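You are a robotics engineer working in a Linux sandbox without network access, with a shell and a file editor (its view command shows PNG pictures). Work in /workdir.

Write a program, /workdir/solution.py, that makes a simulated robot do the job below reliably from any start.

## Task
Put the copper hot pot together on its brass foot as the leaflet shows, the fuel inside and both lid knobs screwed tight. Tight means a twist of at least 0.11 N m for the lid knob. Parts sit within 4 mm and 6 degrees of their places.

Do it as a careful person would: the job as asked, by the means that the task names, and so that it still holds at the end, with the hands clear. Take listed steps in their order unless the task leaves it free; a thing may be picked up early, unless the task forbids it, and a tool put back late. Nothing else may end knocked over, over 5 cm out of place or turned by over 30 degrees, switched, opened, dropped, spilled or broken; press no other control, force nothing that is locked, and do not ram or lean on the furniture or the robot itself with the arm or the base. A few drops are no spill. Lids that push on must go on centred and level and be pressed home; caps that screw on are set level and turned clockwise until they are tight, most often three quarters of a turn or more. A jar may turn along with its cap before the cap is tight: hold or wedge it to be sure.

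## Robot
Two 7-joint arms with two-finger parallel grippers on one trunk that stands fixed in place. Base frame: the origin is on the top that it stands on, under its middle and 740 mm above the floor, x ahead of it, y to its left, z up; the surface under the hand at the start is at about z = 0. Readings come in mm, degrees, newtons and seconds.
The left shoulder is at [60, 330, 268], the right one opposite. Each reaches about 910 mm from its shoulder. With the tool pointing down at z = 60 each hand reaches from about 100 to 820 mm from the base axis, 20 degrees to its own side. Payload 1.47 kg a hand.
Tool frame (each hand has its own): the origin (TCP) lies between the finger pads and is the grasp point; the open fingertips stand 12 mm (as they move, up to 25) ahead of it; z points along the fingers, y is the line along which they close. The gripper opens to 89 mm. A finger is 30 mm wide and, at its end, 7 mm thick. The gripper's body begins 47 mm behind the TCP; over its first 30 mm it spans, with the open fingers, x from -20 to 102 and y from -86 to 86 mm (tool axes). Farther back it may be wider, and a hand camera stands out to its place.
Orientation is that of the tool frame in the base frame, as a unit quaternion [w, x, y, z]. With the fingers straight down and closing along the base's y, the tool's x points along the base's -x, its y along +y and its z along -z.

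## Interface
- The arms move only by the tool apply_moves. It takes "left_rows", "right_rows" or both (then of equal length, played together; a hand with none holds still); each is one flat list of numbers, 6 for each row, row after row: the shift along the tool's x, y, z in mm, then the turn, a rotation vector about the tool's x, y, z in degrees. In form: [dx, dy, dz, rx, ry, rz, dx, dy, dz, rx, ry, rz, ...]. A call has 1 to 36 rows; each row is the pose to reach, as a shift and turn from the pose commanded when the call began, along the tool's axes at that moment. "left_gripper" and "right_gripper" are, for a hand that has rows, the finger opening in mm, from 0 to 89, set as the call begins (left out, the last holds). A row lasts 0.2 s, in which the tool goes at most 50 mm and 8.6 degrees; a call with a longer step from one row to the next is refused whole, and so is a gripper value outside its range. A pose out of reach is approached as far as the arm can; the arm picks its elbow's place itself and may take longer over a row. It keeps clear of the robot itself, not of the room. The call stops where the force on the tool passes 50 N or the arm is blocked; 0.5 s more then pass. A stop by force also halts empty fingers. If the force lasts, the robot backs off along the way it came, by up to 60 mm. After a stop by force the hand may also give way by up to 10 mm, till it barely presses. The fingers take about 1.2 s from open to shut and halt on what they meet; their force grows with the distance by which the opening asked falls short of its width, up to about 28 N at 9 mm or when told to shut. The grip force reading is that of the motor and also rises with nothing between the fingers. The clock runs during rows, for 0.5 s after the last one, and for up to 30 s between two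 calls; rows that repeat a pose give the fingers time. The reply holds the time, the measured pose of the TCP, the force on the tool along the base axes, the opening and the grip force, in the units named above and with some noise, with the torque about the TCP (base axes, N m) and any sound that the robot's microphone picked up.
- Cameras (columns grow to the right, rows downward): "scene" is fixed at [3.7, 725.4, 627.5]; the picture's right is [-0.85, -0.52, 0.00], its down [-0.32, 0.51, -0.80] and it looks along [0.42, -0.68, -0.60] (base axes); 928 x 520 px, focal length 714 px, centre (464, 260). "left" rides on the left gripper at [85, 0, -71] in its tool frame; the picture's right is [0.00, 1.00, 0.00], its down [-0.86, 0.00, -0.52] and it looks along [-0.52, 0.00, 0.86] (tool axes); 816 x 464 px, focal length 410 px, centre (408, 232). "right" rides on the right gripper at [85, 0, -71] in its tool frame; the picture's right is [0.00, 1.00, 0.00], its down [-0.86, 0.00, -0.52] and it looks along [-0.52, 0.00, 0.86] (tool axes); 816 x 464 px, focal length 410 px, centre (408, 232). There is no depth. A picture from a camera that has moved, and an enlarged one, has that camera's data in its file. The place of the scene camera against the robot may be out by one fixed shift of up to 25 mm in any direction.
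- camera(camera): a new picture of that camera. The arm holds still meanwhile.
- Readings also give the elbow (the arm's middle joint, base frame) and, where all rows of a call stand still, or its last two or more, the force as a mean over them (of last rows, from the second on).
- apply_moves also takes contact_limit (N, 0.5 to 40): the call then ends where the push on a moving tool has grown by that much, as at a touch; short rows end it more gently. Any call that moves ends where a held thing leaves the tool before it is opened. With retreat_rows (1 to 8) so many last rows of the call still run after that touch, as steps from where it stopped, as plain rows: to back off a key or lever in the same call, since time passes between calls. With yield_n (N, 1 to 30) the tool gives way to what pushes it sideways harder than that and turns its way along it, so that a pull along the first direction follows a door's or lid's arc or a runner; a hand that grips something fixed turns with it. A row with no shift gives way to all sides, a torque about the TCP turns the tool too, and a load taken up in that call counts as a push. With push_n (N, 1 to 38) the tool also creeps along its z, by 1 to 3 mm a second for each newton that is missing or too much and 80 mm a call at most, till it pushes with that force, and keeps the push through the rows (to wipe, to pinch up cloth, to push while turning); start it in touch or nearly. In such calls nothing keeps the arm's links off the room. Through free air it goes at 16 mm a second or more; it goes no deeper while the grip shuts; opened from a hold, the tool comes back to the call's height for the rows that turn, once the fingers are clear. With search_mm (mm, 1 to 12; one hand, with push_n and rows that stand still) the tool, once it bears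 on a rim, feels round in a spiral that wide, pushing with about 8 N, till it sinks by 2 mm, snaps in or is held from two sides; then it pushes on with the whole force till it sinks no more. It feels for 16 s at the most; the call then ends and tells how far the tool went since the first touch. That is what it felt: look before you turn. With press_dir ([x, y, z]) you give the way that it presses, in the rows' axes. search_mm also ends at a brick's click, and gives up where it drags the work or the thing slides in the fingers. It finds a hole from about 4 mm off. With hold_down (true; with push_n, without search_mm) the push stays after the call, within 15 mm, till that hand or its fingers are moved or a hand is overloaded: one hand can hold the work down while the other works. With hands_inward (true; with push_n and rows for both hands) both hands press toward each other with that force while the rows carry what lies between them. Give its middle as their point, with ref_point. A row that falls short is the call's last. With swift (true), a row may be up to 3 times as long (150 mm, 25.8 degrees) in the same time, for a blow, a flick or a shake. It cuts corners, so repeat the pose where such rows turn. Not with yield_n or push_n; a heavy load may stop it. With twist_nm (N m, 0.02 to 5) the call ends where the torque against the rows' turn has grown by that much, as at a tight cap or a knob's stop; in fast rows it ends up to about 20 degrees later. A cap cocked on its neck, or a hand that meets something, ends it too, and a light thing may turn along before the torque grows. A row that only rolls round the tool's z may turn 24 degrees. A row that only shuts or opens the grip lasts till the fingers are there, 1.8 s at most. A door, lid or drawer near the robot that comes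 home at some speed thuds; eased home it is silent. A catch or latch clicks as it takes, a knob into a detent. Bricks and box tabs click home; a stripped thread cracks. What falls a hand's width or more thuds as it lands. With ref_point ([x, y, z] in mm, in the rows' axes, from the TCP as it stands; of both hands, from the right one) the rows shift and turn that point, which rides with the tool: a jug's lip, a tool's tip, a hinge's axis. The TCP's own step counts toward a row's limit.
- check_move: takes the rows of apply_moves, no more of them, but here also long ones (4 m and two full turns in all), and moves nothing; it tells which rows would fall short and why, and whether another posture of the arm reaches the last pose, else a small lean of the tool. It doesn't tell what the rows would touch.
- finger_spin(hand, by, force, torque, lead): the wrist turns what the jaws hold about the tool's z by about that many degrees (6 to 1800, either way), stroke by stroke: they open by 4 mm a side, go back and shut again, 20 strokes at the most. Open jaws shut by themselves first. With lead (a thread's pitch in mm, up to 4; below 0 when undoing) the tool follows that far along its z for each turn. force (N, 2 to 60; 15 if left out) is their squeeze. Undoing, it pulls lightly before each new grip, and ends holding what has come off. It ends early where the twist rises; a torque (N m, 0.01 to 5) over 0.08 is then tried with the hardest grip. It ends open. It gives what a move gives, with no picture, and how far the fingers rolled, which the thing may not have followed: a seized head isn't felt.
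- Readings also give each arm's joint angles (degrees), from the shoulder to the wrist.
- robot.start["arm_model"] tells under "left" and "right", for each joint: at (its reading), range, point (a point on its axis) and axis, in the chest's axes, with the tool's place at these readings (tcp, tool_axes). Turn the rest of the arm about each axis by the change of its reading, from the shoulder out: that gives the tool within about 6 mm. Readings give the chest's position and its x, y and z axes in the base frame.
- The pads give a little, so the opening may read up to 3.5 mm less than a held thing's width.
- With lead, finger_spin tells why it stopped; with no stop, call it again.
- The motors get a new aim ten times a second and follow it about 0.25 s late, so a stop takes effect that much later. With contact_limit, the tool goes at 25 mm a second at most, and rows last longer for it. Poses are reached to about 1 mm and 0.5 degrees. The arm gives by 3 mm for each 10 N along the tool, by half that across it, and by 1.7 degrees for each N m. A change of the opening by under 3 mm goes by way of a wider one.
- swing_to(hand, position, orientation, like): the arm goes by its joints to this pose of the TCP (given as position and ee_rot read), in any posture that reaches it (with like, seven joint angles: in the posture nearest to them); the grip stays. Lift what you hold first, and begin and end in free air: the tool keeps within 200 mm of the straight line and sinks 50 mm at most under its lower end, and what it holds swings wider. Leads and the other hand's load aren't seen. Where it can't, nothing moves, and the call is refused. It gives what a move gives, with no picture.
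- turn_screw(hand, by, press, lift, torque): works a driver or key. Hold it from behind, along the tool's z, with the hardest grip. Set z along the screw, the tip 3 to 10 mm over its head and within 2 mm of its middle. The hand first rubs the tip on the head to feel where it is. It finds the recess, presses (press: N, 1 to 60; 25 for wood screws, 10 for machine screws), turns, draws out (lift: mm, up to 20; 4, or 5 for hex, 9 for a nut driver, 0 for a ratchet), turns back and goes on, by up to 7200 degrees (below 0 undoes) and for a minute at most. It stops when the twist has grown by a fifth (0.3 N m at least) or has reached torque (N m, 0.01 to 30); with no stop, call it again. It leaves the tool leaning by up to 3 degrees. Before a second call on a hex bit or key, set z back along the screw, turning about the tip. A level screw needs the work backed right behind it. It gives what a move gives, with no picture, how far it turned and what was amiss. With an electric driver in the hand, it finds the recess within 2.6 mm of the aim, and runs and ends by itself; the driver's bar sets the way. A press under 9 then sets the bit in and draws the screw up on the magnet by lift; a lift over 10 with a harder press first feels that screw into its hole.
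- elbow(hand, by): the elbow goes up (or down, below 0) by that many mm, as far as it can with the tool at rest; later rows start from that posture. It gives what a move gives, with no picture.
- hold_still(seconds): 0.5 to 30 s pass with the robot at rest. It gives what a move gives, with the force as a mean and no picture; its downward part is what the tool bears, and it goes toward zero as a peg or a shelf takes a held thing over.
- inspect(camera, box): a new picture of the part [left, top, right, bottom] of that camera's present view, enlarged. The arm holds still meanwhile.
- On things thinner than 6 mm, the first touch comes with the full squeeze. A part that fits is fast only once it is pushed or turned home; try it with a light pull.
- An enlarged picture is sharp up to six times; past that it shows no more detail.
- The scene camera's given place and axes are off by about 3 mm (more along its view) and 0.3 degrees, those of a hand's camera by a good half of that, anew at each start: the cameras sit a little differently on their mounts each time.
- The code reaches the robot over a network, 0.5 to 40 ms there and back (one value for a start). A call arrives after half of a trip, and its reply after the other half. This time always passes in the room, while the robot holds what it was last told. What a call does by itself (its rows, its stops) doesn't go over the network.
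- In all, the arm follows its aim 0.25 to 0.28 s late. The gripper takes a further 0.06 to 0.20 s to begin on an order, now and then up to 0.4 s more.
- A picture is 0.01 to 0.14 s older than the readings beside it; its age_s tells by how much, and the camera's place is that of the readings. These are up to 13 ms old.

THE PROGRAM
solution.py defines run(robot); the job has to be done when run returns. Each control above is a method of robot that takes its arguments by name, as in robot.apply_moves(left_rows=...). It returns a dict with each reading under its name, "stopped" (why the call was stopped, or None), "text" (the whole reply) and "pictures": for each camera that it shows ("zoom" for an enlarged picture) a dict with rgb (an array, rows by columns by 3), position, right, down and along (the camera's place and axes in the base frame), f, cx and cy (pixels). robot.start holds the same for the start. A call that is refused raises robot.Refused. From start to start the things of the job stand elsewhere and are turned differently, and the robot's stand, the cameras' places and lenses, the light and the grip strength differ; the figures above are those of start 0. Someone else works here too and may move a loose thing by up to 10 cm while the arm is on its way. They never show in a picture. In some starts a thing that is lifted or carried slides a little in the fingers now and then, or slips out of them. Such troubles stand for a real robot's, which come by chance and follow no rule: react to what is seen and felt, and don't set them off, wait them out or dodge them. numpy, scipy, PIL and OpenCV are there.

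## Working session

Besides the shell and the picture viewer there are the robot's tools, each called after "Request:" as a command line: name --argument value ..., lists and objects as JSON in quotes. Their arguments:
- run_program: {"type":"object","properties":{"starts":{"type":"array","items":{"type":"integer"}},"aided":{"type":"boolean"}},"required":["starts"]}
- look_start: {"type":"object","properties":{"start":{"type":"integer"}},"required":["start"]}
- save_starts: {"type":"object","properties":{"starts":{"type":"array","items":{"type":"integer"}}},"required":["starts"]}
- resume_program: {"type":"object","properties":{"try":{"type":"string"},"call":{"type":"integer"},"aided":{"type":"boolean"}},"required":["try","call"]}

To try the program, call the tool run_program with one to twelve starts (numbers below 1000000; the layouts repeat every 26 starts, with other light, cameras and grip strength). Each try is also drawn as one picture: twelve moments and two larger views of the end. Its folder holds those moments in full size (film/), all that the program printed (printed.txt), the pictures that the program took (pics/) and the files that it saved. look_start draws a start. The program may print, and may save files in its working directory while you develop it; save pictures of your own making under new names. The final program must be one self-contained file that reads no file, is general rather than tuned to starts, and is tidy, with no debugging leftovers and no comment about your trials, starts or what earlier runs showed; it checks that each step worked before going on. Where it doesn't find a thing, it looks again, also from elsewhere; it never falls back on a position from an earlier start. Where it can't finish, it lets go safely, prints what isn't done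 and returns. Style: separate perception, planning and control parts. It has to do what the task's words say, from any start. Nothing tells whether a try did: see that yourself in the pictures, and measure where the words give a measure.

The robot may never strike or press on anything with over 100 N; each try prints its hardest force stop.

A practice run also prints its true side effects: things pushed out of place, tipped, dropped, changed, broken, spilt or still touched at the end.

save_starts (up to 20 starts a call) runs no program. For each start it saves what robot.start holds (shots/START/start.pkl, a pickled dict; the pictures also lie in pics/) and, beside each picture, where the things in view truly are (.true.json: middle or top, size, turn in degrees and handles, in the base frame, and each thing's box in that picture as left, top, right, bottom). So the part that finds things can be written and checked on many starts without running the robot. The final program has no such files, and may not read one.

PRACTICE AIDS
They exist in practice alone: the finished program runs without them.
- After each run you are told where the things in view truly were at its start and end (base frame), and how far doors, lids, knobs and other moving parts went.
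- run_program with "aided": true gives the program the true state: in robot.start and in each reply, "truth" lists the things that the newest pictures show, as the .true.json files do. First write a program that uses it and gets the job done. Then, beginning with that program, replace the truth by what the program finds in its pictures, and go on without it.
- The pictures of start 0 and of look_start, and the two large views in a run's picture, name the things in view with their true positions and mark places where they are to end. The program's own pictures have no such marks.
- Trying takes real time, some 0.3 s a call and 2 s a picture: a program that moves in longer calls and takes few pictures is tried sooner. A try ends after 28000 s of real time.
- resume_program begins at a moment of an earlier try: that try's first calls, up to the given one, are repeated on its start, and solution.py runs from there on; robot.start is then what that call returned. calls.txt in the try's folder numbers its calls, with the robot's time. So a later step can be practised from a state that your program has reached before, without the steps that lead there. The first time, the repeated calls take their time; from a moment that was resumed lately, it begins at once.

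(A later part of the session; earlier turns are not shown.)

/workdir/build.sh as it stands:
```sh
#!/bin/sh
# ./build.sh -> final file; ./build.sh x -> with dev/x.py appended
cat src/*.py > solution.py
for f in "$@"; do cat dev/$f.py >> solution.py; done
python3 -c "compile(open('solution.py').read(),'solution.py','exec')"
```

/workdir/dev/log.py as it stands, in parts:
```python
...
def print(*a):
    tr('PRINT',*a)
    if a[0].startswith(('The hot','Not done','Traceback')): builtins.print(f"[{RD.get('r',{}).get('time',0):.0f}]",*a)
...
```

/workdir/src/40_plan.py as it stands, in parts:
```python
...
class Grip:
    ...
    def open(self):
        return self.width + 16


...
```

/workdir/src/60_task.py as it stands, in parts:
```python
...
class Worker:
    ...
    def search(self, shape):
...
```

Request:
run_program --starts '[2002,2003,2004,2005,2006,2007,2008,2009,2010,2011,2012,2013]'

```text
start 2002: the program ran to its end; ended at 563 s after 450 calls; force stops 0; side effects: none; picture: runs/024_start2002/film.png
truly, at the start (base frame, mm): brass foot middle [190.0, 57.0, 7.0], turned -102.0 degrees; fuel cup middle [440.0, 10.0, 11.0], turned -129.0 degrees; fuel tablet middle [453.0, 141.0, 9.0], turned 174.0 degrees; vented stand middle [452.0, 334.0, 29.0], turned 91.0 degrees; copper bowl middle [288.0, 282.0, 38.0], turned -179.0 degrees; copper chimney middle [347.0, 127.0, 35.0], turned 37.0 degrees; ring lid middle [278.0, -136.0, 16.0], turned -88.0 degrees; brass damper middle [413.0, -218.0, 16.0], turned -106.0 degrees; lid knob middle [399.0, -69.0, 13.0], turned 67.0 degrees; lid knob middle [352.0, 51.0, 13.0], turned -157.0 degrees; copper pot leaflet middle [632.0, 48.0, 133.0], turned -89.0 degrees; bitter melon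 ring middle [375.0, 508.0, 13.0], turned 141.0 degrees; bitter melon ring middle [302.0, 508.0, 13.0], turned 124.0 degrees; bitter melon ring middle [229.0, 508.0, 13.0], turned 107.0 degrees; food tray middle [266.0, 545.0, 6.0], turned -90.0 degrees; pierced corn round middle [375.0, 582.0, 17.0], turned 141.0 degrees
truly, at the end (base frame, mm): brass foot middle [190.0, 57.0, 7.0], turned -102.0 degrees; copper bowl middle [191.0, 55.0, 94.0], turned -165.0 degrees; copper chimney middle [191.0, 55.0, 153.0], turned 7.0 degrees; ring lid middle [191.0, 55.0, 122.0], turned -163.0 degrees; brass damper middle [190.0, 55.0, 196.0], turned -107.0 degrees; lid knob middle [253.0, 74.0, 128.0], turned -174.0 degrees; lid knob middle [128.0, 36.0, 128.0], turned 65.0 degrees; pierced corn round middle [229.0, 582.0, 17.0], turned 107.0 degrees; pierced corn round middle [156.0, 582.0, 17.0], turned 90.0 degrees; pierced corn round middle [302.0, 582.0, 17.0], turned 124.0 degrees; pierced lotus slice middle [208.0, 695.0, 12.0], turned 141.0 degrees; bitter melon ring middle [229.0, 508.0, 13.0], turned 107.0 degrees; fish cake tube middle [131.0, 695.0, 17.0], turned 141.0 degrees; food tray middle [266.0, 545.0, 6.0], turned -90.0 degrees; bitter melon ring middle [156.0, 508.0, 13.0], turned 90.0 degrees; slotted divider middle [346.0, -491.0, 37.0], turned 0.0 degrees
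The fuel cup is fitted.
The fuel tablet is fitted.
The vented stand is fitted.
The copper bowl is fitted.
The copper chimney is fitted.
The ring lid is fitted.
The knob is tight at 0.17 N m.
The lid knob is fitted.
The knob is tight at 0.20 N m.
The lid knob is fitted.
The brass damper is fitted.
The hot pot is together.

start 2003: the program ran to its end; ended at 658 s after 532 calls; force stops 0; side effects: none; picture: runs/024_start2003/film.png
truly, at the start (base frame, mm): brass foot middle [269.0, 268.0, 7.0], turned -97.0 degrees; fuel cup middle [231.0, 438.0, 11.0], turned -178.0 degrees; fuel tablet middle [416.0, 515.0, 9.0], turned 31.0 degrees; vented stand middle [372.0, 628.0, 29.0], turned 83.0 degrees; copper bowl middle [172.0, 602.0, 38.0], turned -24.0 degrees; copper chimney middle [358.0, 418.0, 35.0], turned 81.0 degrees; ring lid middle [201.0, 57.0, 16.0], turned 26.0 degrees; brass damper middle [412.0, 94.0, 16.0], turned -31.0 degrees; lid knob middle [473.0, 421.0, 13.0], turned 127.0 degrees; lid knob middle [559.0, 83.0, 13.0], turned -118.0 degrees; slotted divider middle [346.0, -86.0, 37.0], turned 0.0 degrees; slotted divider middle [346.0, -121.0, 37.0], turned 0.0 degrees; slotted divider middle [346.0, -156.0, 37.0], turned 0.0 degrees; divider rack middle [346.0, -139.0, 14.0], turned -90.0 degrees; slotted divider middle [346.0, -191.0, 37.0], turned 0.0 degrees; copper pot leaflet middle [634.0, 375.0, 133.0], turned -91.0 degrees
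truly, at the end (base frame, mm): brass foot middle [269.0, 268.0, 7.0], turned -97.0 degrees; vented stand middle [268.0, 268.0, 35.0], turned 80.0 degrees; copper bowl middle [269.0, 269.0, 94.0], turned -108.0 degrees; copper chimney middle [268.0, 270.0, 153.0], turned 53.0 degrees; ring lid middle [269.0, 268.0, 122.0], turned 75.0 degrees; brass damper middle [269.0, 269.0, 196.0], turned -12.0 degrees; lid knob middle [251.0, 205.0, 128.0], turned -69.0 degrees; lid knob middle [286.0, 331.0, 128.0], turned 45.0 degrees; bitter melon ring middle [229.0, 808.0, 13.0], turned 107.0 degrees; bitter melon ring middle [156.0, 808.0, 13.0], turned 90.0 degrees; bitter melon ring middle [302.0, 808.0, 13.0], turned 124.0 degrees; bitter melon ring middle [375.0, 808.0, 13.0], turned 141.0 degrees; food tray middle [266.0, 845.0, 6.0], turned -90.0 degrees; pierced corn round middle [229.0, 882.0, 17.0], turned 107.0 degrees; square pot middle [346.0, -375.0, 32.0], turned -90.0 degrees; pierced corn round middle [302.0, 882.0, 17.0], turned 124.0 degrees
Setback: stopped in row 7 (left hand): the held thing left the tool.
Setback: stopped in row 3 (left hand): the held thing left the tool.
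The fuel cup is fitted.
The fuel tablet is fitted.
The vented stand is fitted.
The copper bowl is fitted.
The copper chimney is not where it was.
The copper chimney is fitted.
The ring lid stopped 5.7 mm over its seat.
The ring lid is fitted.
The knob is tight at 0.21 N m.
The lid knob is fitted.
The knob is tight at 0.19 N m.
The lid knob is fitted.
The brass damper is fitted.
The hot pot is together.

start 2004: the program ran to its end; ended at 568 s after 473 calls; force stops 0; side effects: none; picture: runs/024_start2004/film.png
truly, at the start (base frame, mm): brass foot middle [222.0, 370.0, 7.0], turned -99.0 degrees; fuel cup middle [406.0, 488.0, 11.0], turned 89.0 degrees; fuel tablet middle [396.0, 355.0, 9.0], turned -126.0 degrees; vented stand middle [403.0, 587.0, 29.0], turned 81.0 degrees; copper bowl middle [221.0, 584.0, 38.0], turned -155.0 degrees; copper chimney middle [422.0, 273.0, 35.0], turned 111.0 degrees; ring lid middle [180.0, 165.0, 16.0], turned 90.0 degrees; brass damper middle [307.0, 122.0, 16.0], turned -167.0 degrees; lid knob middle [370.0, 24.0, 13.0], turned 65.0 degrees; lid knob middle [310.0, 214.0, 13.0], turned 13.0 degrees; slotted divider middle [296.0, -86.0, 37.0], turned 0.0 degrees; slotted divider middle [296.0, -122.0, 37.0], turned 0.0 degrees; copper pot leaflet middle [577.0, 363.0, 133.0], turned -91.0 degrees; slotted divider middle [296.0, -156.0, 37.0], turned 0.0 degrees; slotted divider middle [296.0, -192.0, 37.0], turned 0.0 degrees; nine-cell pot leaflet middle [580.0, -345.0, 133.0], turned -90.0 degrees
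truly, at the end (base frame, mm): brass foot middle [223.0, 370.0, 7.0], turned -99.0 degrees; vented stand middle [224.0, 370.0, 35.0], turned 64.0 degrees; copper bowl middle [223.0, 370.0, 94.0], turned 104.0 degrees; copper chimney middle [222.0, 370.0, 153.0], turned 142.0 degrees; ring lid middle [223.0, 370.0, 122.0], turned 104.0 degrees; brass damper middle [223.0, 369.0, 196.0], turned -122.0 degrees; lid knob middle [207.0, 433.0, 128.0], turned -66.0 degrees; lid knob middle [239.0, 307.0, 128.0], turned -63.0 degrees; bitter melon ring middle [253.0, 808.0, 13.0], turned 124.0 degrees; bitter melon ring middle [179.0, 808.0, 13.0], turned 107.0 degrees; bitter melon ring middle [325.0, 808.0, 13.0], turned 141.0 degrees; bitter melon ring middle [107.0, 808.0, 13.0], turned 90.0 degrees; food tray middle [216.0, 845.0, 6.0], turned -90.0 degrees; square pot middle [296.0, -375.0, 32.0], turned -90.0 degrees; pierced corn round middle [253.0, 882.0, 17.0], turned 124.0 degrees; pierced corn round middle [179.0, 882.0, 17.0], turned 107.0 degrees
The fuel cup is fitted.
The fuel tablet is fitted.
The vented stand is fitted.
The copper bowl is fitted.
The copper chimney is fitted.
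The ring lid is fitted.
The knob is tight at 0.17 N m.
The lid knob is fitted.
The knob is tight at 0.18 N m.
The lid knob is fitted.
The brass damper is fitted.
The hot pot is together.

start 2005: the program ran to its end; ended at 643 s after 506 calls; force stops 0; side effects: none; picture: runs/024_start2005/film.png
truly, at the start (base frame, mm): brass foot middle [221.0, 383.0, 7.0], turned -93.0 degrees; fuel cup middle [379.0, 562.0, 11.0], turned 75.0 degrees; fuel tablet middle [253.0, 549.0, 9.0], turned -2.0 degrees; vented stand middle [408.0, 670.0, 29.0], turned 82.0 degrees; copper bowl middle [101.0, 591.0, 38.0], turned 121.0 degrees; copper chimney middle [340.0, 235.0, 35.0], turned -25.0 degrees; ring lid middle [201.0, 90.0, 16.0], turned -180.0 degrees; brass damper middle [441.0, 216.0, 16.0], turned -79.0 degrees; lid knob middle [376.0, 435.0, 13.0], turned -94.0 degrees; lid knob middle [358.0, 115.0, 13.0], turned -82.0 degrees; slotted divider middle [296.0, -36.0, 37.0], turned 0.0 degrees; bitter melon ring middle [106.0, 858.0, 13.0], turned 90.0 degrees; slotted divider middle [296.0, -71.0, 37.0], turned 0.0 degrees; bitter melon ring middle [179.0, 858.0, 13.0], turned 107.0 degrees; slotted divider middle [296.0, -106.0, 37.0], turned 0.0 degrees; pierced corn round middle [106.0, 932.0, 17.0], turned 90.0 degrees
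truly, at the end (base frame, mm): brass foot middle [221.0, 383.0, 7.0], turned -93.0 degrees; fuel cup middle [222.0, 383.0, 17.0], turned 120.0 degrees; vented stand middle [221.0, 381.0, 35.0], turned -162.0 degrees; copper bowl middle [222.0, 382.0, 94.0], turned 102.0 degrees; copper chimney middle [221.0, 382.0, 153.0], turned 19.0 degrees; ring lid middle [221.0, 383.0, 122.0], turned -75.0 degrees; brass damper middle [221.0, 382.0, 196.0], turned -34.0 degrees; lid knob middle [238.0, 320.0, 128.0], turned 176.0 degrees; lid knob middle [204.0, 446.0, 128.0], turned -140.0 degrees; square pot middle [296.0, -325.0, 32.0], turned -90.0 degrees
The fuel cup is fitted.
The fuel tablet is fitted.
The vented stand is fitted.
Setback: the fittings of the copper bowl cannot be made out.
The copper bowl is fitted.
The copper chimney is fitted.
The ring lid is fitted.
The knob is tight at 0.19 N m.
The lid knob is fitted.
The knob is tight at 0.20 N m.
The lid knob is fitted.
The brass damper is fitted.
The hot pot is together.

start 2006: the program ran to its end; ended at 647 s after 507 calls; force stops 0; side effects: none; picture: runs/024_start2006/film.png
truly, at the start (base frame, mm): brass foot middle [222.0, 51.0, 7.0], turned 161.0 degrees; fuel cup middle [387.0, 238.0, 11.0], turned 6.0 degrees; fuel tablet middle [488.0, -118.0, 9.0], turned 90.0 degrees; vented stand middle [461.0, 337.0, 29.0], turned 89.0 degrees; copper bowl middle [226.0, 259.0, 38.0], turned 14.0 degrees; copper chimney middle [385.0, 103.0, 35.0], turned -5.0 degrees; ring lid middle [327.0, -240.0, 16.0], turned -59.0 degrees; brass damper middle [370.0, -13.0, 16.0], turned -4.0 degrees; lid knob middle [551.0, -204.0, 13.0], turned -3.0 degrees; lid knob middle [435.0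, 34.0, 13.0], turned -34.0 degrees; copper pot leaflet middle [629.0, 84.0, 133.0], turned -88.0 degrees; slotted divider middle [346.0, -386.0, 37.0], turned 0.0 degrees; slotted divider middle [346.0, -421.0, 37.0], turned 0.0 degrees; slotted divider middle [346.0, -456.0, 37.0], turned 0.0 degrees; divider rack middle [346.0, -439.0, 14.0], turned -90.0 degrees; slotted divider middle [346.0, -491.0, 37.0], turned 0.0 degrees
truly, at the end (base frame, mm): brass foot middle [222.0, 51.0, 7.0], turned 161.0 degrees; vented stand middle [223.0, 50.0, 35.0], turned 28.0 degrees; copper bowl middle [223.0, 49.0, 94.0], turned 47.0 degrees; copper chimney middle [223.0, 49.0, 153.0], turned -37.0 degrees; ring lid middle [223.0, 49.0, 122.0], turned -133.0 degrees; brass damper middle [223.0, 49.0, 196.0], turned -19.0 degrees; lid knob middle [267.0, 96.0, 128.0], turned -36.0 degrees; lid knob middle [178.0, 2.0, 128.0], turned 166.0 degrees; pierced corn round middle [302.0, 582.0, 17.0], turned 124.0 degrees; bitter melon ring middle [229.0, 508.0, 13.0], turned 107.0 degrees; food tray middle [266.0, 545.0, 6.0], turned -90.0 degrees; slotted divider middle [346.0, -491.0, 37.0], turned 0.0 degrees; square pot middle [346.0, -675.0, 32.0], turned -90.0 degrees; bitter melon ring middle [156.0, 508.0, 13.0], turned 90.0 degrees; bitter melon ring middle [302.0, 508.0, 13.0], turned 124.0 degrees; pierced corn round middle [375.0, 582.0, 17.0], turned 141.0 degrees
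The fuel cup is fitted.
The fuel tablet is fitted.
Setback: stopped in row 7 (left hand): the held thing left the tool.
The vented stand is fitted.
The copper bowl is fitted.
The copper chimney is fitted.
The ring lid is fitted.
The knob is tight at 0.18 N m.
The lid knob is fitted.
The knob is tight at 0.18 N m.
The lid knob is fitted.
The brass damper is fitted.
The hot pot is together.

start 2007: the program ran to its end; ended at 636 s after 518 calls; force stops 0; side effects: none; picture: runs/024_start2007/film.png
truly, at the start (base frame, mm): brass foot middle [277.0, 83.0, 7.0], turned -68.0 degrees; fuel cup middle [425.0, 227.0, 11.0], turned 103.0 degrees; fuel tablet middle [466.0, 154.0, 9.0], turned -178.0 degrees; vented stand middle [454.0, 322.0, 29.0], turned 87.0 degrees; copper bowl middle [245.0, 307.0, 38.0], turned 32.0 degrees; copper chimney middle [436.0, -27.0, 35.0], turned 44.0 degrees; ring lid middle [288.0, -118.0, 16.0], turned -86.0 degrees; brass damper middle [427.0, -152.0, 16.0], turned -71.0 degrees; lid knob middle [494.0, -136.0, 13.0], turned -95.0 degrees; lid knob middle [455.0, -291.0, 13.0], turned 43.0 degrees; copper pot leaflet middle [635.0, 82.0, 133.0], turned -88.0 degrees; bitter melon ring middle [375.0, 508.0, 13.0], turned 141.0 degrees; bitter melon ring middle [303.0, 508.0, 13.0], turned 124.0 degrees; slotted divider middle [346.0, -386.0, 37.0], turned 0.0 degrees; bitter melon ring middle [229.0, 508.0, 13.0], turned 107.0 degrees; pierced corn round middle [375.0, 582.0, 17.0], turned 141.0 degrees
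truly, at the end (base frame, mm): brass foot middle [277.0, 84.0, 7.0], turned -68.0 degrees; fuel cup middle [277.0, 83.0, 17.0], turned 73.0 degrees; fuel tablet middle [277.0, 83.0, 19.0], turned 151.0 degrees; vented stand middle [278.0, 83.0, 35.0], turned 36.0 degrees; copper bowl middle [278.0, 84.0, 94.0], turned -35.0 degrees; copper chimney middle [278.0, 85.0, 153.0], turned 39.0 degrees; ring lid middle [276.0, 83.0, 122.0], turned -30.0 degrees; brass damper middle [277.0, 84.0, 196.0], turned -41.0 degrees; lid knob middle [220.0, 116.0, 128.0], turned -168.0 degrees; pierced corn round middle [229.0, 582.0, 17.0], turned 107.0 degrees; pierced corn round middle [157.0, 582.0, 17.0], turned 90.0 degrees; pierced corn round middle [303.0, 582.0, 17.0], turned 124.0 degrees; pierced lotus slice middle [208.0, 695.0, 12.0], turned 141.0 degrees; bitter melon ring middle [229.0, 508.0, 13.0], turned 107.0 degrees; fish cake tube middle [131.0, 695.0, 17.0], turned 141.0 degrees; food tray middle [266.0, 545.0, 6.0], turned -90.0 degrees
The fuel cup is fitted.
The fuel tablet is fitted.
Setback: stopped in row 8 (left hand): the held thing left the tool.
The vented stand is fitted.
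The copper bowl is fitted.
The copper chimney is fitted.
The ring lid is fitted.
The knob is tight at 0.19 N m.
The lid knob is fitted.
The knob is tight at 0.19 N m.
The lid knob is fitted.
The brass damper is fitted.
The hot pot is together.

start 2008: the program ran to its end; ended at 723 s after 709 calls; force stops 0; side effects: none; picture: runs/024_start2008/film.png
truly, at the start (base frame, mm): brass foot middle [234.0, 46.0, 7.0], turned 76.0 degrees; fuel cup middle [468.0, 159.0, 11.0], turned 68.0 degrees; fuel tablet middle [422.0, 84.0, 9.0], turned 87.0 degrees; vented stand middle [442.0, 308.0, 29.0], turned -77.0 degrees; copper bowl middle [237.0, 261.0, 38.0], turned 166.0 degrees; copper chimney middle [559.0, -226.0, 35.0], turned -97.0 degrees; ring lid middle [271.0, -211.0, 16.0], turned 97.0 degrees; brass damper middle [430.0, -69.0, 16.0], turned 176.0 degrees; lid knob middle [418.0, -1.0, 13.0], turned -82.0 degrees; lid knob middle [347.0, -90.0, 13.0], turned -169.0 degrees; copper pot leaflet middle [630.0, 70.0, 133.0], turned -90.0 degrees; bitter melon ring middle [375.0, 508.0, 13.0], turned 141.0 degrees; bitter melon ring middle [302.0, 508.0, 13.0], turned 124.0 degrees; slotted divider middle [346.0, -386.0, 37.0], turned 0.0 degrees; slotted divider middle [346.0, -421.0, 37.0], turned 0.0 degrees; pierced corn round middle [375.0, 582.0, 17.0], turned 141.0 degrees
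truly, at the end (base frame, mm): brass foot middle [234.0, 46.0, 7.0], turned 76.0 degrees; fuel cup middle [234.0, 48.0, 17.0], turned 38.0 degrees; fuel tablet middle [232.0, 48.0, 19.0], turned 58.0 degrees; vented stand middle [234.0, 46.0, 35.0], turned -120.0 degrees; copper bowl middle [233.0, 46.0, 94.0], turned 151.0 degrees; copper chimney middle [233.0, 46.0, 153.0], turned -36.0 degrees; ring lid middle [233.0, 45.0, 122.0], turned 151.0 degrees; brass damper middle [233.0, 45.0, 196.0], turned -153.0 degrees; lid knob middle [176.0, 76.0, 128.0], turned 19.0 degrees; lid knob middle [290.0, 13.0, 128.0], turned 119.0 degrees; pierced corn round middle [229.0, 582.0, 17.0], turned 107.0 degrees; pierced corn round middle [156.0, 582.0, 17.0], turned 90.0 degrees; pierced corn round middle [302.0, 582.0, 17.0], turned 124.0 degrees; pierced lotus slice middle [208.0, 695.0, 12.0], turned 141.0 degrees; fish cake tube middle [131.0, 695.0, 17.0], turned 141.0 degrees; bitter melon ring middle [229.0, 508.0, 13.0], turned 107.0 degrees
The fuel cup is fitted.
The fuel tablet is fitted.
The vented stand is fitted.
Setback: the arm fell short.
Setback: no place to look from is in reach.
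Setback: no place to look from is in reach.
Setback: the fittings of the copper bowl cannot be made out.
Setback: the fittings of the copper bowl cannot be made out.
Setback: no place to look from is in reach.
The copper bowl is fitted.
The copper chimney is fitted.
The ring lid is fitted.
The knob is tight at 0.18 N m.
The lid knob is fitted.
The knob is tight at 0.18 N m.
The lid knob is fitted.
The brass damper is fitted.
The hot pot is together.

start 2009: the program ran to its end; ended at 585 s after 477 calls; force stops 0; side effects: none; picture: runs/024_start2009/film.png
truly, at the start (base frame, mm): brass foot middle [298.0, 70.0, 7.0], turned -90.0 degrees; fuel cup middle [464.0, 164.0, 11.0], turned -126.0 degrees; fuel tablet middle [445.0, 85.0, 9.0], turned 79.0 degrees; vented stand middle [446.0, 288.0, 29.0], turned 77.0 degrees; copper bowl middle [243.0, 268.0, 38.0], turned -24.0 degrees; copper chimney middle [368.0, -93.0, 35.0], turned -29.0 degrees; ring lid middle [188.0, -128.0, 16.0], turned -12.0 degrees; brass damper middle [479.0, -26.0, 16.0], turned -70.0 degrees; lid knob middle [524.0, -196.0, 13.0], turned -146.0 degrees; lid knob middle [400.0, -199.0, 13.0], turned 146.0 degrees; copper pot leaflet middle [635.0, 114.0, 133.0], turned -89.0 degrees; slotted divider middle [346.0, -386.0, 37.0], turned 0.0 degrees; slotted divider middle [346.0, -421.0, 37.0], turned 0.0 degrees; divider rack middle [346.0, -439.0, 14.0], turned -90.0 degrees
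truly, at the end (base frame, mm): brass foot middle [298.0, 70.0, 7.0], turned -90.0 degrees; fuel cup middle [298.0, 70.0, 17.0], turned -156.0 degrees; fuel tablet middle [297.0, 70.0, 19.0], turned 48.0 degrees; vented stand middle [299.0, 70.0, 35.0], turned 32.0 degrees; copper bowl middle [298.0, 71.0, 94.0], turned -32.0 degrees; copper chimney middle [298.0, 71.0, 153.0], turned -31.0 degrees; ring lid middle [298.0, 71.0, 122.0], turned -30.0 degrees; brass damper middle [298.0, 70.0, 196.0], turned -55.0 degrees; lid knob middle [354.0, 38.0, 128.0], turned 168.0 degrees; lid knob middle [242.0, 104.0, 128.0], turned 42.0 degrees; pierced corn round middle [229.0, 582.0, 17.0], turned 107.0 degrees; pierced corn round middle [156.0, 582.0, 17.0], turned 90.0 degrees; pierced corn round middle [302.0, 582.0, 17.0], turned 124.0 degrees; pierced lotus slice middle [208.0, 695.0, 12.0], turned 141.0 degrees; bitter melon ring middle [229.0, 508.0, 13.0], turned 107.0 degrees; fish cake tube middle [131.0, 695.0, 17.0], turned 141.0 degrees
The fuel cup is fitted.
Setback: the fuel tablet is no longer under the hand.
The fuel tablet is not where it was.
The fuel tablet is fitted.
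The vented stand is fitted.
The copper bowl is fitted.
The copper chimney is fitted.
The ring lid is fitted.
The knob is tight at 0.19 N m.
The lid knob is fitted.
The knob is tight at 0.18 N m.
The lid knob is fitted.
The brass damper is fitted.
The hot pot is together.

start 2010: the program ran to its end; ended at 637 s after 499 calls; force stops 0; side effects: none; picture: runs/024_start2010/film.png
truly, at the start (base frame, mm): brass foot middle [265.0, 65.0, 7.0], turned -96.0 degrees; fuel cup middle [451.0, 179.0, 11.0], turned -111.0 degrees; fuel tablet middle [478.0, 71.0, 9.0], turned 83.0 degrees; vented stand middle [451.0, 286.0, 29.0], turned 104.0 degrees; copper bowl middle [272.0, 293.0, 38.0], turned -3.0 degrees; copper chimney middle [404.0, 101.0, 35.0], turned 90.0 degrees; ring lid middle [249.0, -245.0, 16.0], turned 73.0 degrees; brass damper middle [393.0, -30.0, 16.0], turned -180.0 degrees; lid knob middle [274.0, -94.0, 13.0], turned 54.0 degrees; lid knob middle [434.0, -302.0, 13.0], turned 166.0 degrees; copper pot leaflet middle [633.0, 52.0, 133.0], turned -91.0 degrees; bitter melon ring middle [375.0, 508.0, 13.0], turned 141.0 degrees; bitter melon ring middle [303.0, 508.0, 13.0], turned 124.0 degrees; slotted divider middle [346.0, -386.0, 37.0], turned 0.0 degrees; bitter melon ring middle [229.0, 508.0, 13.0], turned 107.0 degrees; pierced corn round middle [375.0, 582.0, 17.0], turned 141.0 degrees
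truly, at the end (base frame, mm): brass foot middle [265.0, 65.0, 7.0], turned -96.0 degrees; copper bowl middle [266.0, 63.0, 94.0], turned 42.0 degrees; copper chimney middle [265.0, 64.0, 153.0], turned 106.0 degrees; ring lid middle [265.0, 64.0, 122.0], turned 45.0 degrees; brass damper middle [265.0, 63.0, 196.0], turned -179.0 degrees; lid knob middle [219.0, 18.0, 128.0], turned -41.0 degrees; lid knob middle [311.0, 110.0, 128.0], turned -150.0 degrees; pierced corn round middle [229.0, 582.0, 17.0], turned 107.0 degrees; pierced corn round middle [157.0, 582.0, 17.0], turned 90.0 degrees; pierced corn round middle [303.0, 582.0, 17.0], turned 124.0 degrees; pierced lotus slice middle [208.0, 695.0, 12.0], turned 141.0 degrees; bitter melon ring middle [229.0, 508.0, 13.0], turned 107.0 degrees; food tray middle [266.0, 545.0, 6.0], turned -90.0 degrees; slotted divider middle [346.0, -492.0, 37.0], turned 0.0 degrees; square pot middle [346.0, -675.0, 32.0], turned -90.0 degrees; bitter melon ring middle [157.0, 508.0, 13.0], turned 90.0 degrees
The fuel cup stopped 4.0 mm over its seat.
The fuel cup is fitted.
The fuel tablet is fitted.
The vented stand is fitted.
The copper bowl is fitted.
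The copper chimney is fitted.
The ring lid is fitted.
The knob is tight at 0.18 N m.
The lid knob is fitted.
The knob is tight at 0.20 N m.
The lid knob is fitted.
The brass damper is fitted.
The hot pot is together.

start 2011: the program ran to its end; ended at 428 s after 355 calls; force stops 3, the hardest at 71 N; side effects: none; picture: runs/024_start2011/film.png
truly, at the start (base frame, mm): brass foot middle [338.0, 256.0, 7.0], turned -92.0 degrees; fuel cup middle [482.0, 309.0, 11.0], turned 99.0 degrees; fuel tablet middle [353.0, 392.0, 9.0], turned -92.0 degrees; vented stand middle [403.0, 503.0, 29.0], turned 106.0 degrees; copper bowl middle [207.0, 546.0, 38.0], turned 160.0 degrees; copper chimney middle [238.0, 125.0, 35.0], turned -173.0 degrees; ring lid middle [330.0, -34.0, 16.0], turned -9.0 degrees; brass damper middle [313.0, 118.0, 16.0], turned 7.0 degrees; lid knob middle [456.0, -35.0, 13.0], turned -118.0 degrees; lid knob middle [390.0, 108.0, 13.0], turned -119.0 degrees; copper pot leaflet middle [634.0, 278.0, 133.0], turned -91.0 degrees; bitter melon ring middle [375.0, 708.0, 13.0], turned 141.0 degrees; bitter melon ring middle [302.0, 708.0, 13.0], turned 124.0 degrees; bitter melon ring middle [229.0, 708.0, 13.0], turned 107.0 degrees; slotted divider middle [346.0, -186.0, 37.0], turned 0.0 degrees; food tray middle [266.0, 745.0, 6.0], turned -90.0 degrees
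truly, at the end (base frame, mm): brass foot middle [340.0, 208.0, 7.0], turned -86.0 degrees; vented stand middle [349.0, 262.0, 58.0], turned 19.0 degrees; copper bowl middle [359.0, 318.0, 77.0], turned 56.0 degrees; copper chimney middle [369.0, 382.0, 91.0], turned 176.0 degrees; ring lid middle [364.0, 345.0, 85.0], turned 27.0 degrees; lid knob middle [395.0, 368.0, 33.0], turned -120.0 degrees; bitter melon ring middle [229.0, 708.0, 13.0], turned 107.0 degrees; bitter melon ring middle [156.0, 708.0, 13.0], turned 90.0 degrees; bitter melon ring middle [302.0, 708.0, 13.0], turned 124.0 degrees; food tray middle [266.0, 745.0, 6.0], turned -90.0 degrees; bitter melon ring middle [375.0, 708.0, 13.0], turned 141.0 degrees; square pot middle [346.0, -475.0, 32.0], turned -90.0 degrees
Setback: stopped in row 6 (left hand): the held thing left the tool.
Setback: no place to look from is in reach.
Moving the fuel cup to a free place; it is tilted by 0 degrees.
The fuel cup is fitted.
The fuel tablet is fitted.
The vented stand is fitted.
The copper bowl is fitted.
The copper chimney is fitted.
The ring lid is fitted.
Setback: stopped in row 10 (left hand): the held thing left the tool.
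The knob went only 5.3 mm over its stud.
Setback: the ring lid is not where it was.
Setback: stopped in row 6 (left hand): the force on the tool passed its limit at 56 N (the readings are from after the stop).
Setback: stopped in row 3 (left hand): the force on the tool passed its limit at 71 N (the readings are from after the stop).
Setback: stopped in row 5 (left hand): the held thing left the tool.
Not done: lid knob, lid knob, brass damper. Given up because stopped in row 3 (left hand): the force on the tool passed its limit at 60 N (the readings are from after the stop).

start 2012: the program ran to its end; ended at 651 s after 529 calls; force stops 0; side effects: none; picture: runs/024_start2012/film.png
truly, at the start (base frame, mm): brass foot middle [140.0, -4.0, 7.0], turned -96.0 degrees; fuel cup middle [447.0, 176.0, 11.0], turned 82.0 degrees; fuel tablet middle [439.0, 89.0, 9.0], turned -61.0 degrees; vented stand middle [451.0, 323.0, 29.0], turned -10.0 degrees; copper bowl middle [262.0, 218.0, 38.0], turned 47.0 degrees; copper chimney middle [416.0, 6.0, 35.0], turned -141.0 degrees; ring lid middle [238.0, -210.0, 16.0], turned 82.0 degrees; brass damper middle [516.0, -292.0, 16.0], turned 61.0 degrees; lid knob middle [391.0, -233.0, 13.0], turned -152.0 degrees; lid knob middle [453.0, -111.0, 13.0], turned -170.0 degrees; slotted divider middle [346.0, -386.0, 37.0], turned 0.0 degrees; copper pot leaflet middle [630.0, 70.0, 133.0], turned -90.0 degrees; slotted divider middle [346.0, -421.0, 37.0], turned 0.0 degrees; slotted divider middle [346.0, -456.0, 37.0], turned 0.0 degrees; divider rack middle [346.0, -439.0, 14.0], turned -90.0 degrees; slotted divider middle [346.0, -491.0, 37.0], turned 0.0 degrees
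truly, at the end (base frame, mm): brass foot middle [140.0, -4.0, 7.0], turned -96.0 degrees; fuel cup middle [140.0, -4.0, 17.0], turned 82.0 degrees; fuel tablet middle [138.0, -5.0, 19.0], turned -111.0 degrees; vented stand middle [140.0, -5.0, 35.0], turned -86.0 degrees; copper bowl middle [139.0, -6.0, 94.0], turned -64.0 degrees; copper chimney middle [139.0, -6.0, 153.0], turned -175.0 degrees; ring lid middle [140.0, -4.0, 122.0], turned 118.0 degrees; brass damper middle [139.0, -5.0, 196.0], turned 136.0 degrees; lid knob middle [171.0, -62.0, 128.0], turned -110.0 degrees; lid knob middle [110.0, 53.0, 128.0], turned 18.0 degrees; pierced corn round middle [229.0, 582.0, 17.0], turned 107.0 degrees; pierced corn round middle [302.0, 582.0, 17.0], turned 124.0 degrees; pierced lotus slice middle [208.0, 695.0, 12.0], turned 141.0 degrees; bitter melon ring middle [229.0, 508.0, 13.0], turned 107.0 degrees; food tray middle [266.0, 545.0, 6.0], turned -90.0 degrees; slotted divider middle [346.0, -491.0, 37.0], turned 0.0 degrees
The fuel cup is fitted.
Setback: the fuel tablet is no longer under the hand.
The fuel tablet is not where it was.
The fuel tablet is fitted.
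The vented stand is fitted.
The copper bowl is fitted.
The copper chimney is fitted.
The ring lid is fitted.
The knob is tight at 0.17 N m.
The lid knob is fitted.
The knob is tight at 0.20 N m.
The lid knob is fitted.
The brass damper is fitted.
The hot pot is together.

start 2013: the program ran to its end; ended at 626 s after 517 calls; force stops 0; side effects: none; picture: runs/024_start2013/film.png
truly, at the start (base frame, mm): brass foot middle [284.0, 268.0, 7.0], turned -97.0 degrees; fuel cup middle [441.0, 371.0, 11.0], turned 91.0 degrees; fuel tablet middle [421.0, 238.0, 9.0], turned -127.0 degrees; vented stand middle [420.0, 515.0, 29.0], turned 107.0 degrees; copper bowl middle [221.0, 490.0, 38.0], turned -125.0 degrees; copper chimney middle [424.0, 34.0, 35.0], turned 178.0 degrees; ring lid middle [262.0, 41.0, 16.0], turned 170.0 degrees; brass damper middle [454.0, 138.0, 16.0], turned -157.0 degrees; lid knob middle [444.0, -60.0, 13.0], turned 159.0 degrees; lid knob middle [532.0, 25.0, 13.0], turned -15.0 degrees; bitter melon ring middle [375.0, 708.0, 13.0], turned 141.0 degrees; bitter melon ring middle [302.0, 708.0, 13.0], turned 124.0 degrees; slotted divider middle [346.0, -186.0, 37.0], turned 0.0 degrees; pierced corn round middle [375.0, 782.0, 17.0], turned 141.0 degrees; copper pot leaflet middle [630.0, 270.0, 133.0], turned -90.0 degrees; food tray middle [266.0, 745.0, 6.0], turned -90.0 degrees
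truly, at the end (base frame, mm): brass foot middle [284.0, 268.0, 7.0], turned -97.0 degrees; vented stand middle [286.0, 268.0, 35.0], turned 59.0 degrees; copper bowl middle [286.0, 267.0, 94.0], turned -107.0 degrees; copper chimney middle [285.0, 267.0, 153.0], turned -153.0 degrees; ring lid middle [284.0, 268.0, 122.0], turned -107.0 degrees; brass damper middle [285.0, 267.0, 196.0], turned -142.0 degrees; lid knob middle [303.0, 330.0, 128.0], turned -142.0 degrees; lid knob middle [265.0, 206.0, 128.0], turned 29.0 degrees; food tray middle [266.0, 745.0, 6.0], turned -90.0 degrees; square pot middle [346.0, -475.0, 32.0], turned -90.0 degrees; bitter melon ring middle [375.0, 708.0, 13.0], turned 141.0 degrees
Setback: the fuel cup is no longer under the hand.
The fuel cup is not where it was.
The fuel cup is fitted.
The fuel tablet is fitted.
The vented stand is fitted.
The copper bowl is fitted.
The copper chimney is fitted.
The ring lid is fitted.
The knob is tight at 0.18 N m.
The lid knob is fitted.
The knob is tight at 0.17 N m.
The lid knob is fitted.
The brass damper is fitted.
The hot pot is together.
```

```bash
cd /workdir && cp solution.py v/solution_024.py && cp -r src src_v4 && R=runs/024_start2011; ls $R/film; ls $R/pics | wc -l; wc -l $R/calls.txt; sed -n '280,360p' $R/calls.txt | cut -c1-230
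```

```text
00_0s.png
01_25s.png
02_46s.png
03_76s.png
04_99s.png
05_125s.png
06_158s.png
07_188s.png
08_234s.png
09_291s.png
10_340s.png
11_428s.png
138
355 runs/024_start2011/calls.txt
280 331.5 s apply_moves
281 332.2 s apply_moves
282 332.2 s inspect
283 334.1 s apply_moves
284 340.1 s apply_moves
285 341.3 s apply_moves
286 342.4 s apply_moves
287 342.5 s check_move
288 344.4 s apply_moves
289 345.1 s apply_moves
290 345.1 s inspect
291 345.9 s check_move
292 345.9 s check_move
293 346.0 s check_move
294 349.3 s apply_moves
295 350.0 s apply_moves
296 350.0 s inspect
297 351.8 s apply_moves
298 352.6 s apply_moves
299 352.6 s inspect
300 354.8 s apply_moves
301 356.1 s apply_moves
302 357.2 s apply_moves
303 359.9 s apply_moves
304 361.0 s apply_moves
305 362.3 s apply_moves
306 362.5 s check_move
307 365.4 s apply_moves
308 366.1 s apply_moves
309 366.1 s inspect
310 366.4 s check_move
311 368.5 s apply_moves
312 369.2 s apply_moves
313 369.2 s inspect
314 369.4 s check_move
315 372.7 s apply_moves
316 373.4 s apply_moves
317 373.4 s inspect
318 374.1 s check_move
319 375.4 s apply_moves
320 376.1 s apply_moves
321 376.1 s inspect
322 377.2 s check_move
323 377.2 s check_move
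324 377.3 s check_move
325 380.4 s apply_moves
326 381.1 s apply_moves
327 381.1 s inspect
328 382.6 s apply_moves
329 383.3 s apply_moves
330 383.3 s inspect
331 385.5 s apply_moves
332 386.8 s apply_moves
333 387.7 s apply_moves
334 392.4 s apply_moves
335 393.1 s apply_moves
336 393.1 s camera
337 393.4 s inspect
338 394.3 s apply_moves
339 395.0 s apply_moves
340 397.9 s apply_moves
341 414.7 s apply_moves
342 415.9 s apply_moves
343 416.6 s apply_moves
344 416.6 s camera
345 416.9 s check_move
346 418.7 s apply_moves
347 418.7 s check_move
348 419.8 s apply_moves
349 419.9 s check_move
350 421.0 s apply_moves
351 421.1 s check_move
352 422.5 s apply_moves
353 423.6 s apply_moves
354 424.9 s apply_moves
355 428.3 s apply_moves
```

View /workdir/runs/024_start2011/film.png

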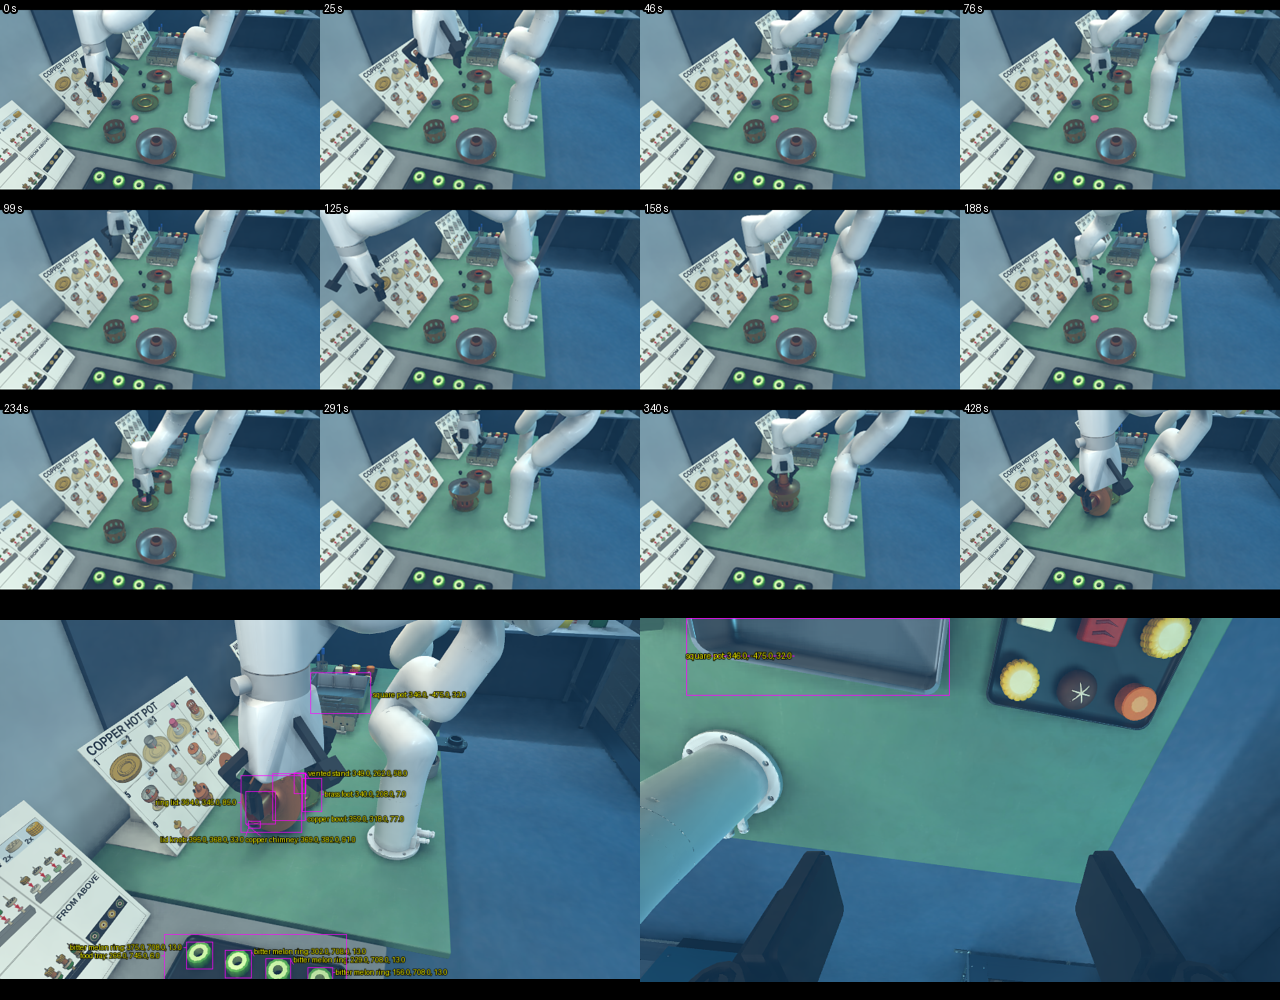

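```bash
cd /workdir && R=runs/024_start2011; ls $R/pics | grep png | tail -8; python3 - <<'EOF'
import glob,cv2,numpy as np
fs=sorted(glob.glob('/workdir/runs/024_start2011/pics/*.png'))[-4:]
ims=[cv2.resize(cv2.imread(f),(700,398)) for f in fs]
for f,i in zip(fs,ims): cv2.putText(i,f.split('/')[-1],(5,20),0,0.6,(0,255,255),2)
cv2.imwrite('/workdir/v/a.png',np.vstack([np.hstack(ims[:2]),np.hstack(ims[2:])]))
EOF
cat $R/pics/$(ls $R/pics | grep json | tail -1); grep -h "search_mm" runs/0{16,20,21,22,23}_*/trace.txt | cut -c1-260 | head -20
```

```text
350_zoom.png
354_zoom.png
358_zoom.png
365_zoom.png
368_zoom.png
374_left.png
375_zoom.png
383_left.png
{"position": [320.7, 396.4, 241.0], "right": [0.9238, 0.3829, 0.0038], "down": [0.3227, -0.7838, 0.5307], "along": [0.2062, -0.4889, -0.8476], "f": 410.2, "cx": 408.0, "cy": 232.0, "age_s": 0.081}[ 326.7]   mv l 5 {'push_n': 6, 'search_mm': 2} -> [301.3 331.4 152.6] yaw 115 J7 110 w 24.9 F [-1.0, 0.2, 1.1] Tz 0.02 stopped in row 5 (left hand): it sank and bears again, or is held from two sides; the commanded pose is now the measured one  follow<start_k
[ 288.7]   mv r 5 {'push_n': 6, 'search_mm': 2} -> [288.8  81.2 151.4] yaw 70 J7 8 w 24.1 F [-0.5, -0.6, 0.6] Tz -0.02 stopped in row 5 (right hand): it sank and bears again, or is held from two sides; the commanded pose is now the measured one  follow<start_k
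[ 271.7]   mv r 5 {'push_n': 6, 'search_mm': 2} -> [310.3 111.2 153.3] yaw 84 J7 14 w 24.8 F [-1.1, -1.0, 0.4] Tz -0.02 stopped in row 5 (right hand): it sank and bears again, or is held from two sides; the commanded pose is now the measured one  follow<start_
[ 283.7]   mv r 5 {'push_n': 6, 'search_mm': 2} -> [194.  101.7 151.9] yaw 189 J7 114 w 24.9 F [1.2, -2.2, 6.3] Tz 0.04    follow<start_knob<fit_knob<fit J [  61    1   11  128   -1   49 -114]
[ 348.1]   mv l 5 {'push_n': 6, 'search_mm': 2} -> [269.8 117.7 152.7] yaw 67 J7 109 w 24.8 F [-0.3, 1.6, 1.0] Tz 0.0 stopped in row 5 (left hand): it sank and bears again, or is held from two sides; the commanded pose is now the measured one   follow<start_kn
[ 453.6]   mv l 5 {'push_n': 6, 'search_mm': 2} -> [292.5 129.1 151.7] yaw 89 J7 134 w 24.6 F [2.9, 4.0, 6.7] Tz -0.08    follow<start_knob<fit_knob<fit J [ 49 -27  -9 156  -5  50 133]
```

View /workdir/v/a.png

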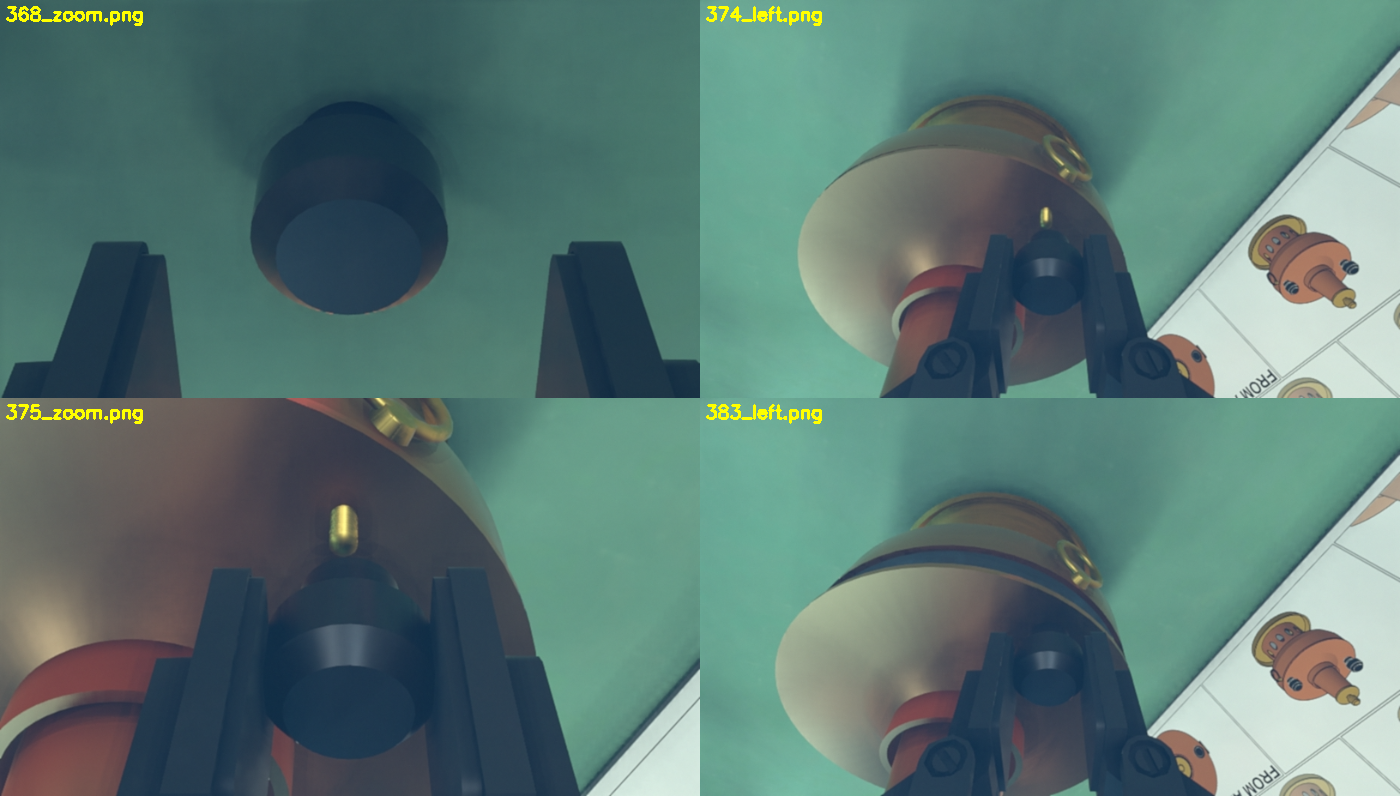

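```bash
cd /workdir && cat > dev/depth.py <<'EOF'
import glob,re,sys,numpy as np
def vec(s): return np.array([float(x) for x in s.split()])
out=[]
for f in sorted(glob.glob('/workdir/runs/0[12]*/trace.txt')):
    if f.split('/')[-2][:3]<'016': continue
    tcp=None; held=None; lid=None; row=None
    for l in open(f):
        m=re.search(r' mv (\w) \d+ (\{.*?\}) -> \[(.*?)\].* F \[(.*?)\]',l)
        if m:
            tcp=vec(m[3])
            if "'push_n': 6" in m[2] and held is not None:
                d=lid+19.5-(tcp[2]+held)
                if 'search' in m[2]: row+=f' search {d:.1f}'; out[-1]=row
                else: row=f"{f.split('/')[-2]} d {d:.1f} held {held:.1f} tilt {tilt} sup {sup} lid {lid} F {m[4]}"; out.append(row)
        m=re.search(r'fit_held \d+ lid knob guess .* -> \[(.*?)\].*tilt (\S+) sup (\S+)',l)
        if m: held=vec(m[1])[2]-tcp[2]; tilt=m[2]; sup=m[3]
        m=re.search(r'fit_standing \d+ ring lid guess .* -> \[(.*?)\]',l)
        if m: lid=vec(m[1])[2]
d=np.array([float(r.split()[2]) for r in out]); print(len(d),np.histogram(d,np.arange(-1,11.1,.5))[0])
h=np.array([float(r.split()[4]) for r in out]); print('held',np.percentile(h,[0,5,50,95,100]))
for r in out:
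    if not 6.2<float(r.split()[2])<8.5: print(r)
EOF
python3 dev/depth.py
```

```text
89 [ 0  0  1  2  1  0  0  0  1  0  0  1  0  1  0  0 28 25 25  4  0  0  0  0]
held [-38.1  -35.76 -34.5  -33.1  -32.8 ]
016_start11 d 1.4 held -34.6 tilt 1.0 sup 0.95 lid 105.9 F -1.2, 1.7, 4.7 search 7.4
016_start6 d 0.5 held -33.1 tilt 1.1 sup 0.94 lid 106.8 F -1.2, -0.4, 4.6 search 8.0
016_start8 d 0.2 held -34.7 tilt 0.7 sup 0.87 lid 106.4 F -1.4, 0.4, 4.7 search 7.3
020_start119 d 3.0 held -34.3 tilt 1.1 sup 0.88 lid 106.1 F 0.7, 0.4, 1.4 search 8.0
021_start131 d 8.7 held -34.9 tilt 0.8 sup 0.92 lid 106.7 F -0.4, 1.1, 6.0
021_start131 d 8.6 held -33.6 tilt 1.0 sup 0.90 lid 106.7 F -1.7, 1.6, 7.1
023_start1007 d 0.6 held -35.0 tilt 1.2 sup 0.96 lid 106.2 F -0.8, -0.1, 5.7 search 8.0
023_start1010 d 4.7 held -33.6 tilt 0.9 sup 0.96 lid 106.2 F -1.1, -0.8, -0.2 search 7.6
023_start1012 d 8.7 held -34.3 tilt 0.7 sup 0.82 lid 106.8 F -4.4, -0.4, 7.6
023_start1012 d 8.8 held -34.9 tilt 1.0 sup 0.91 lid 106.8 F -1.9, -0.9, 5.3
023_start1034 d 5.6 held -34.4 tilt 0.8 sup 0.91 lid 106.1 F -0.5, 0.2, 0.5
```

```bash
cd /workdir && cat > dev/probe.py <<'EOF'


def run(robot):
    np.set_printoptions(precision=1,suppress=True)
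    def show(tag,r):
        print(tag,r['left_position'],'F',r['left_ft_force'],'T',r['left_wrist_torque'],'w',r['left_grip_width'],r.get('stopped'),r.get('sound'))
        for t in r.get('truth') or []:
            if t['name'] in('lid knob','ring lid','copper bowl'): print('    ',t['name'],t['centre'],t.get('tilt'))
    show('start',robot.start)
    show('cam',robot.camera(camera='left'))
    for i in range(2):
        r=robot.apply_moves(left_rows=[0]*6*12,push_n=6); show('push',r)
        show('cam',robot.camera(camera='left'))
    print(r['text'][:600])
EOF
./build.sh probe
```

```text
(no output)
```

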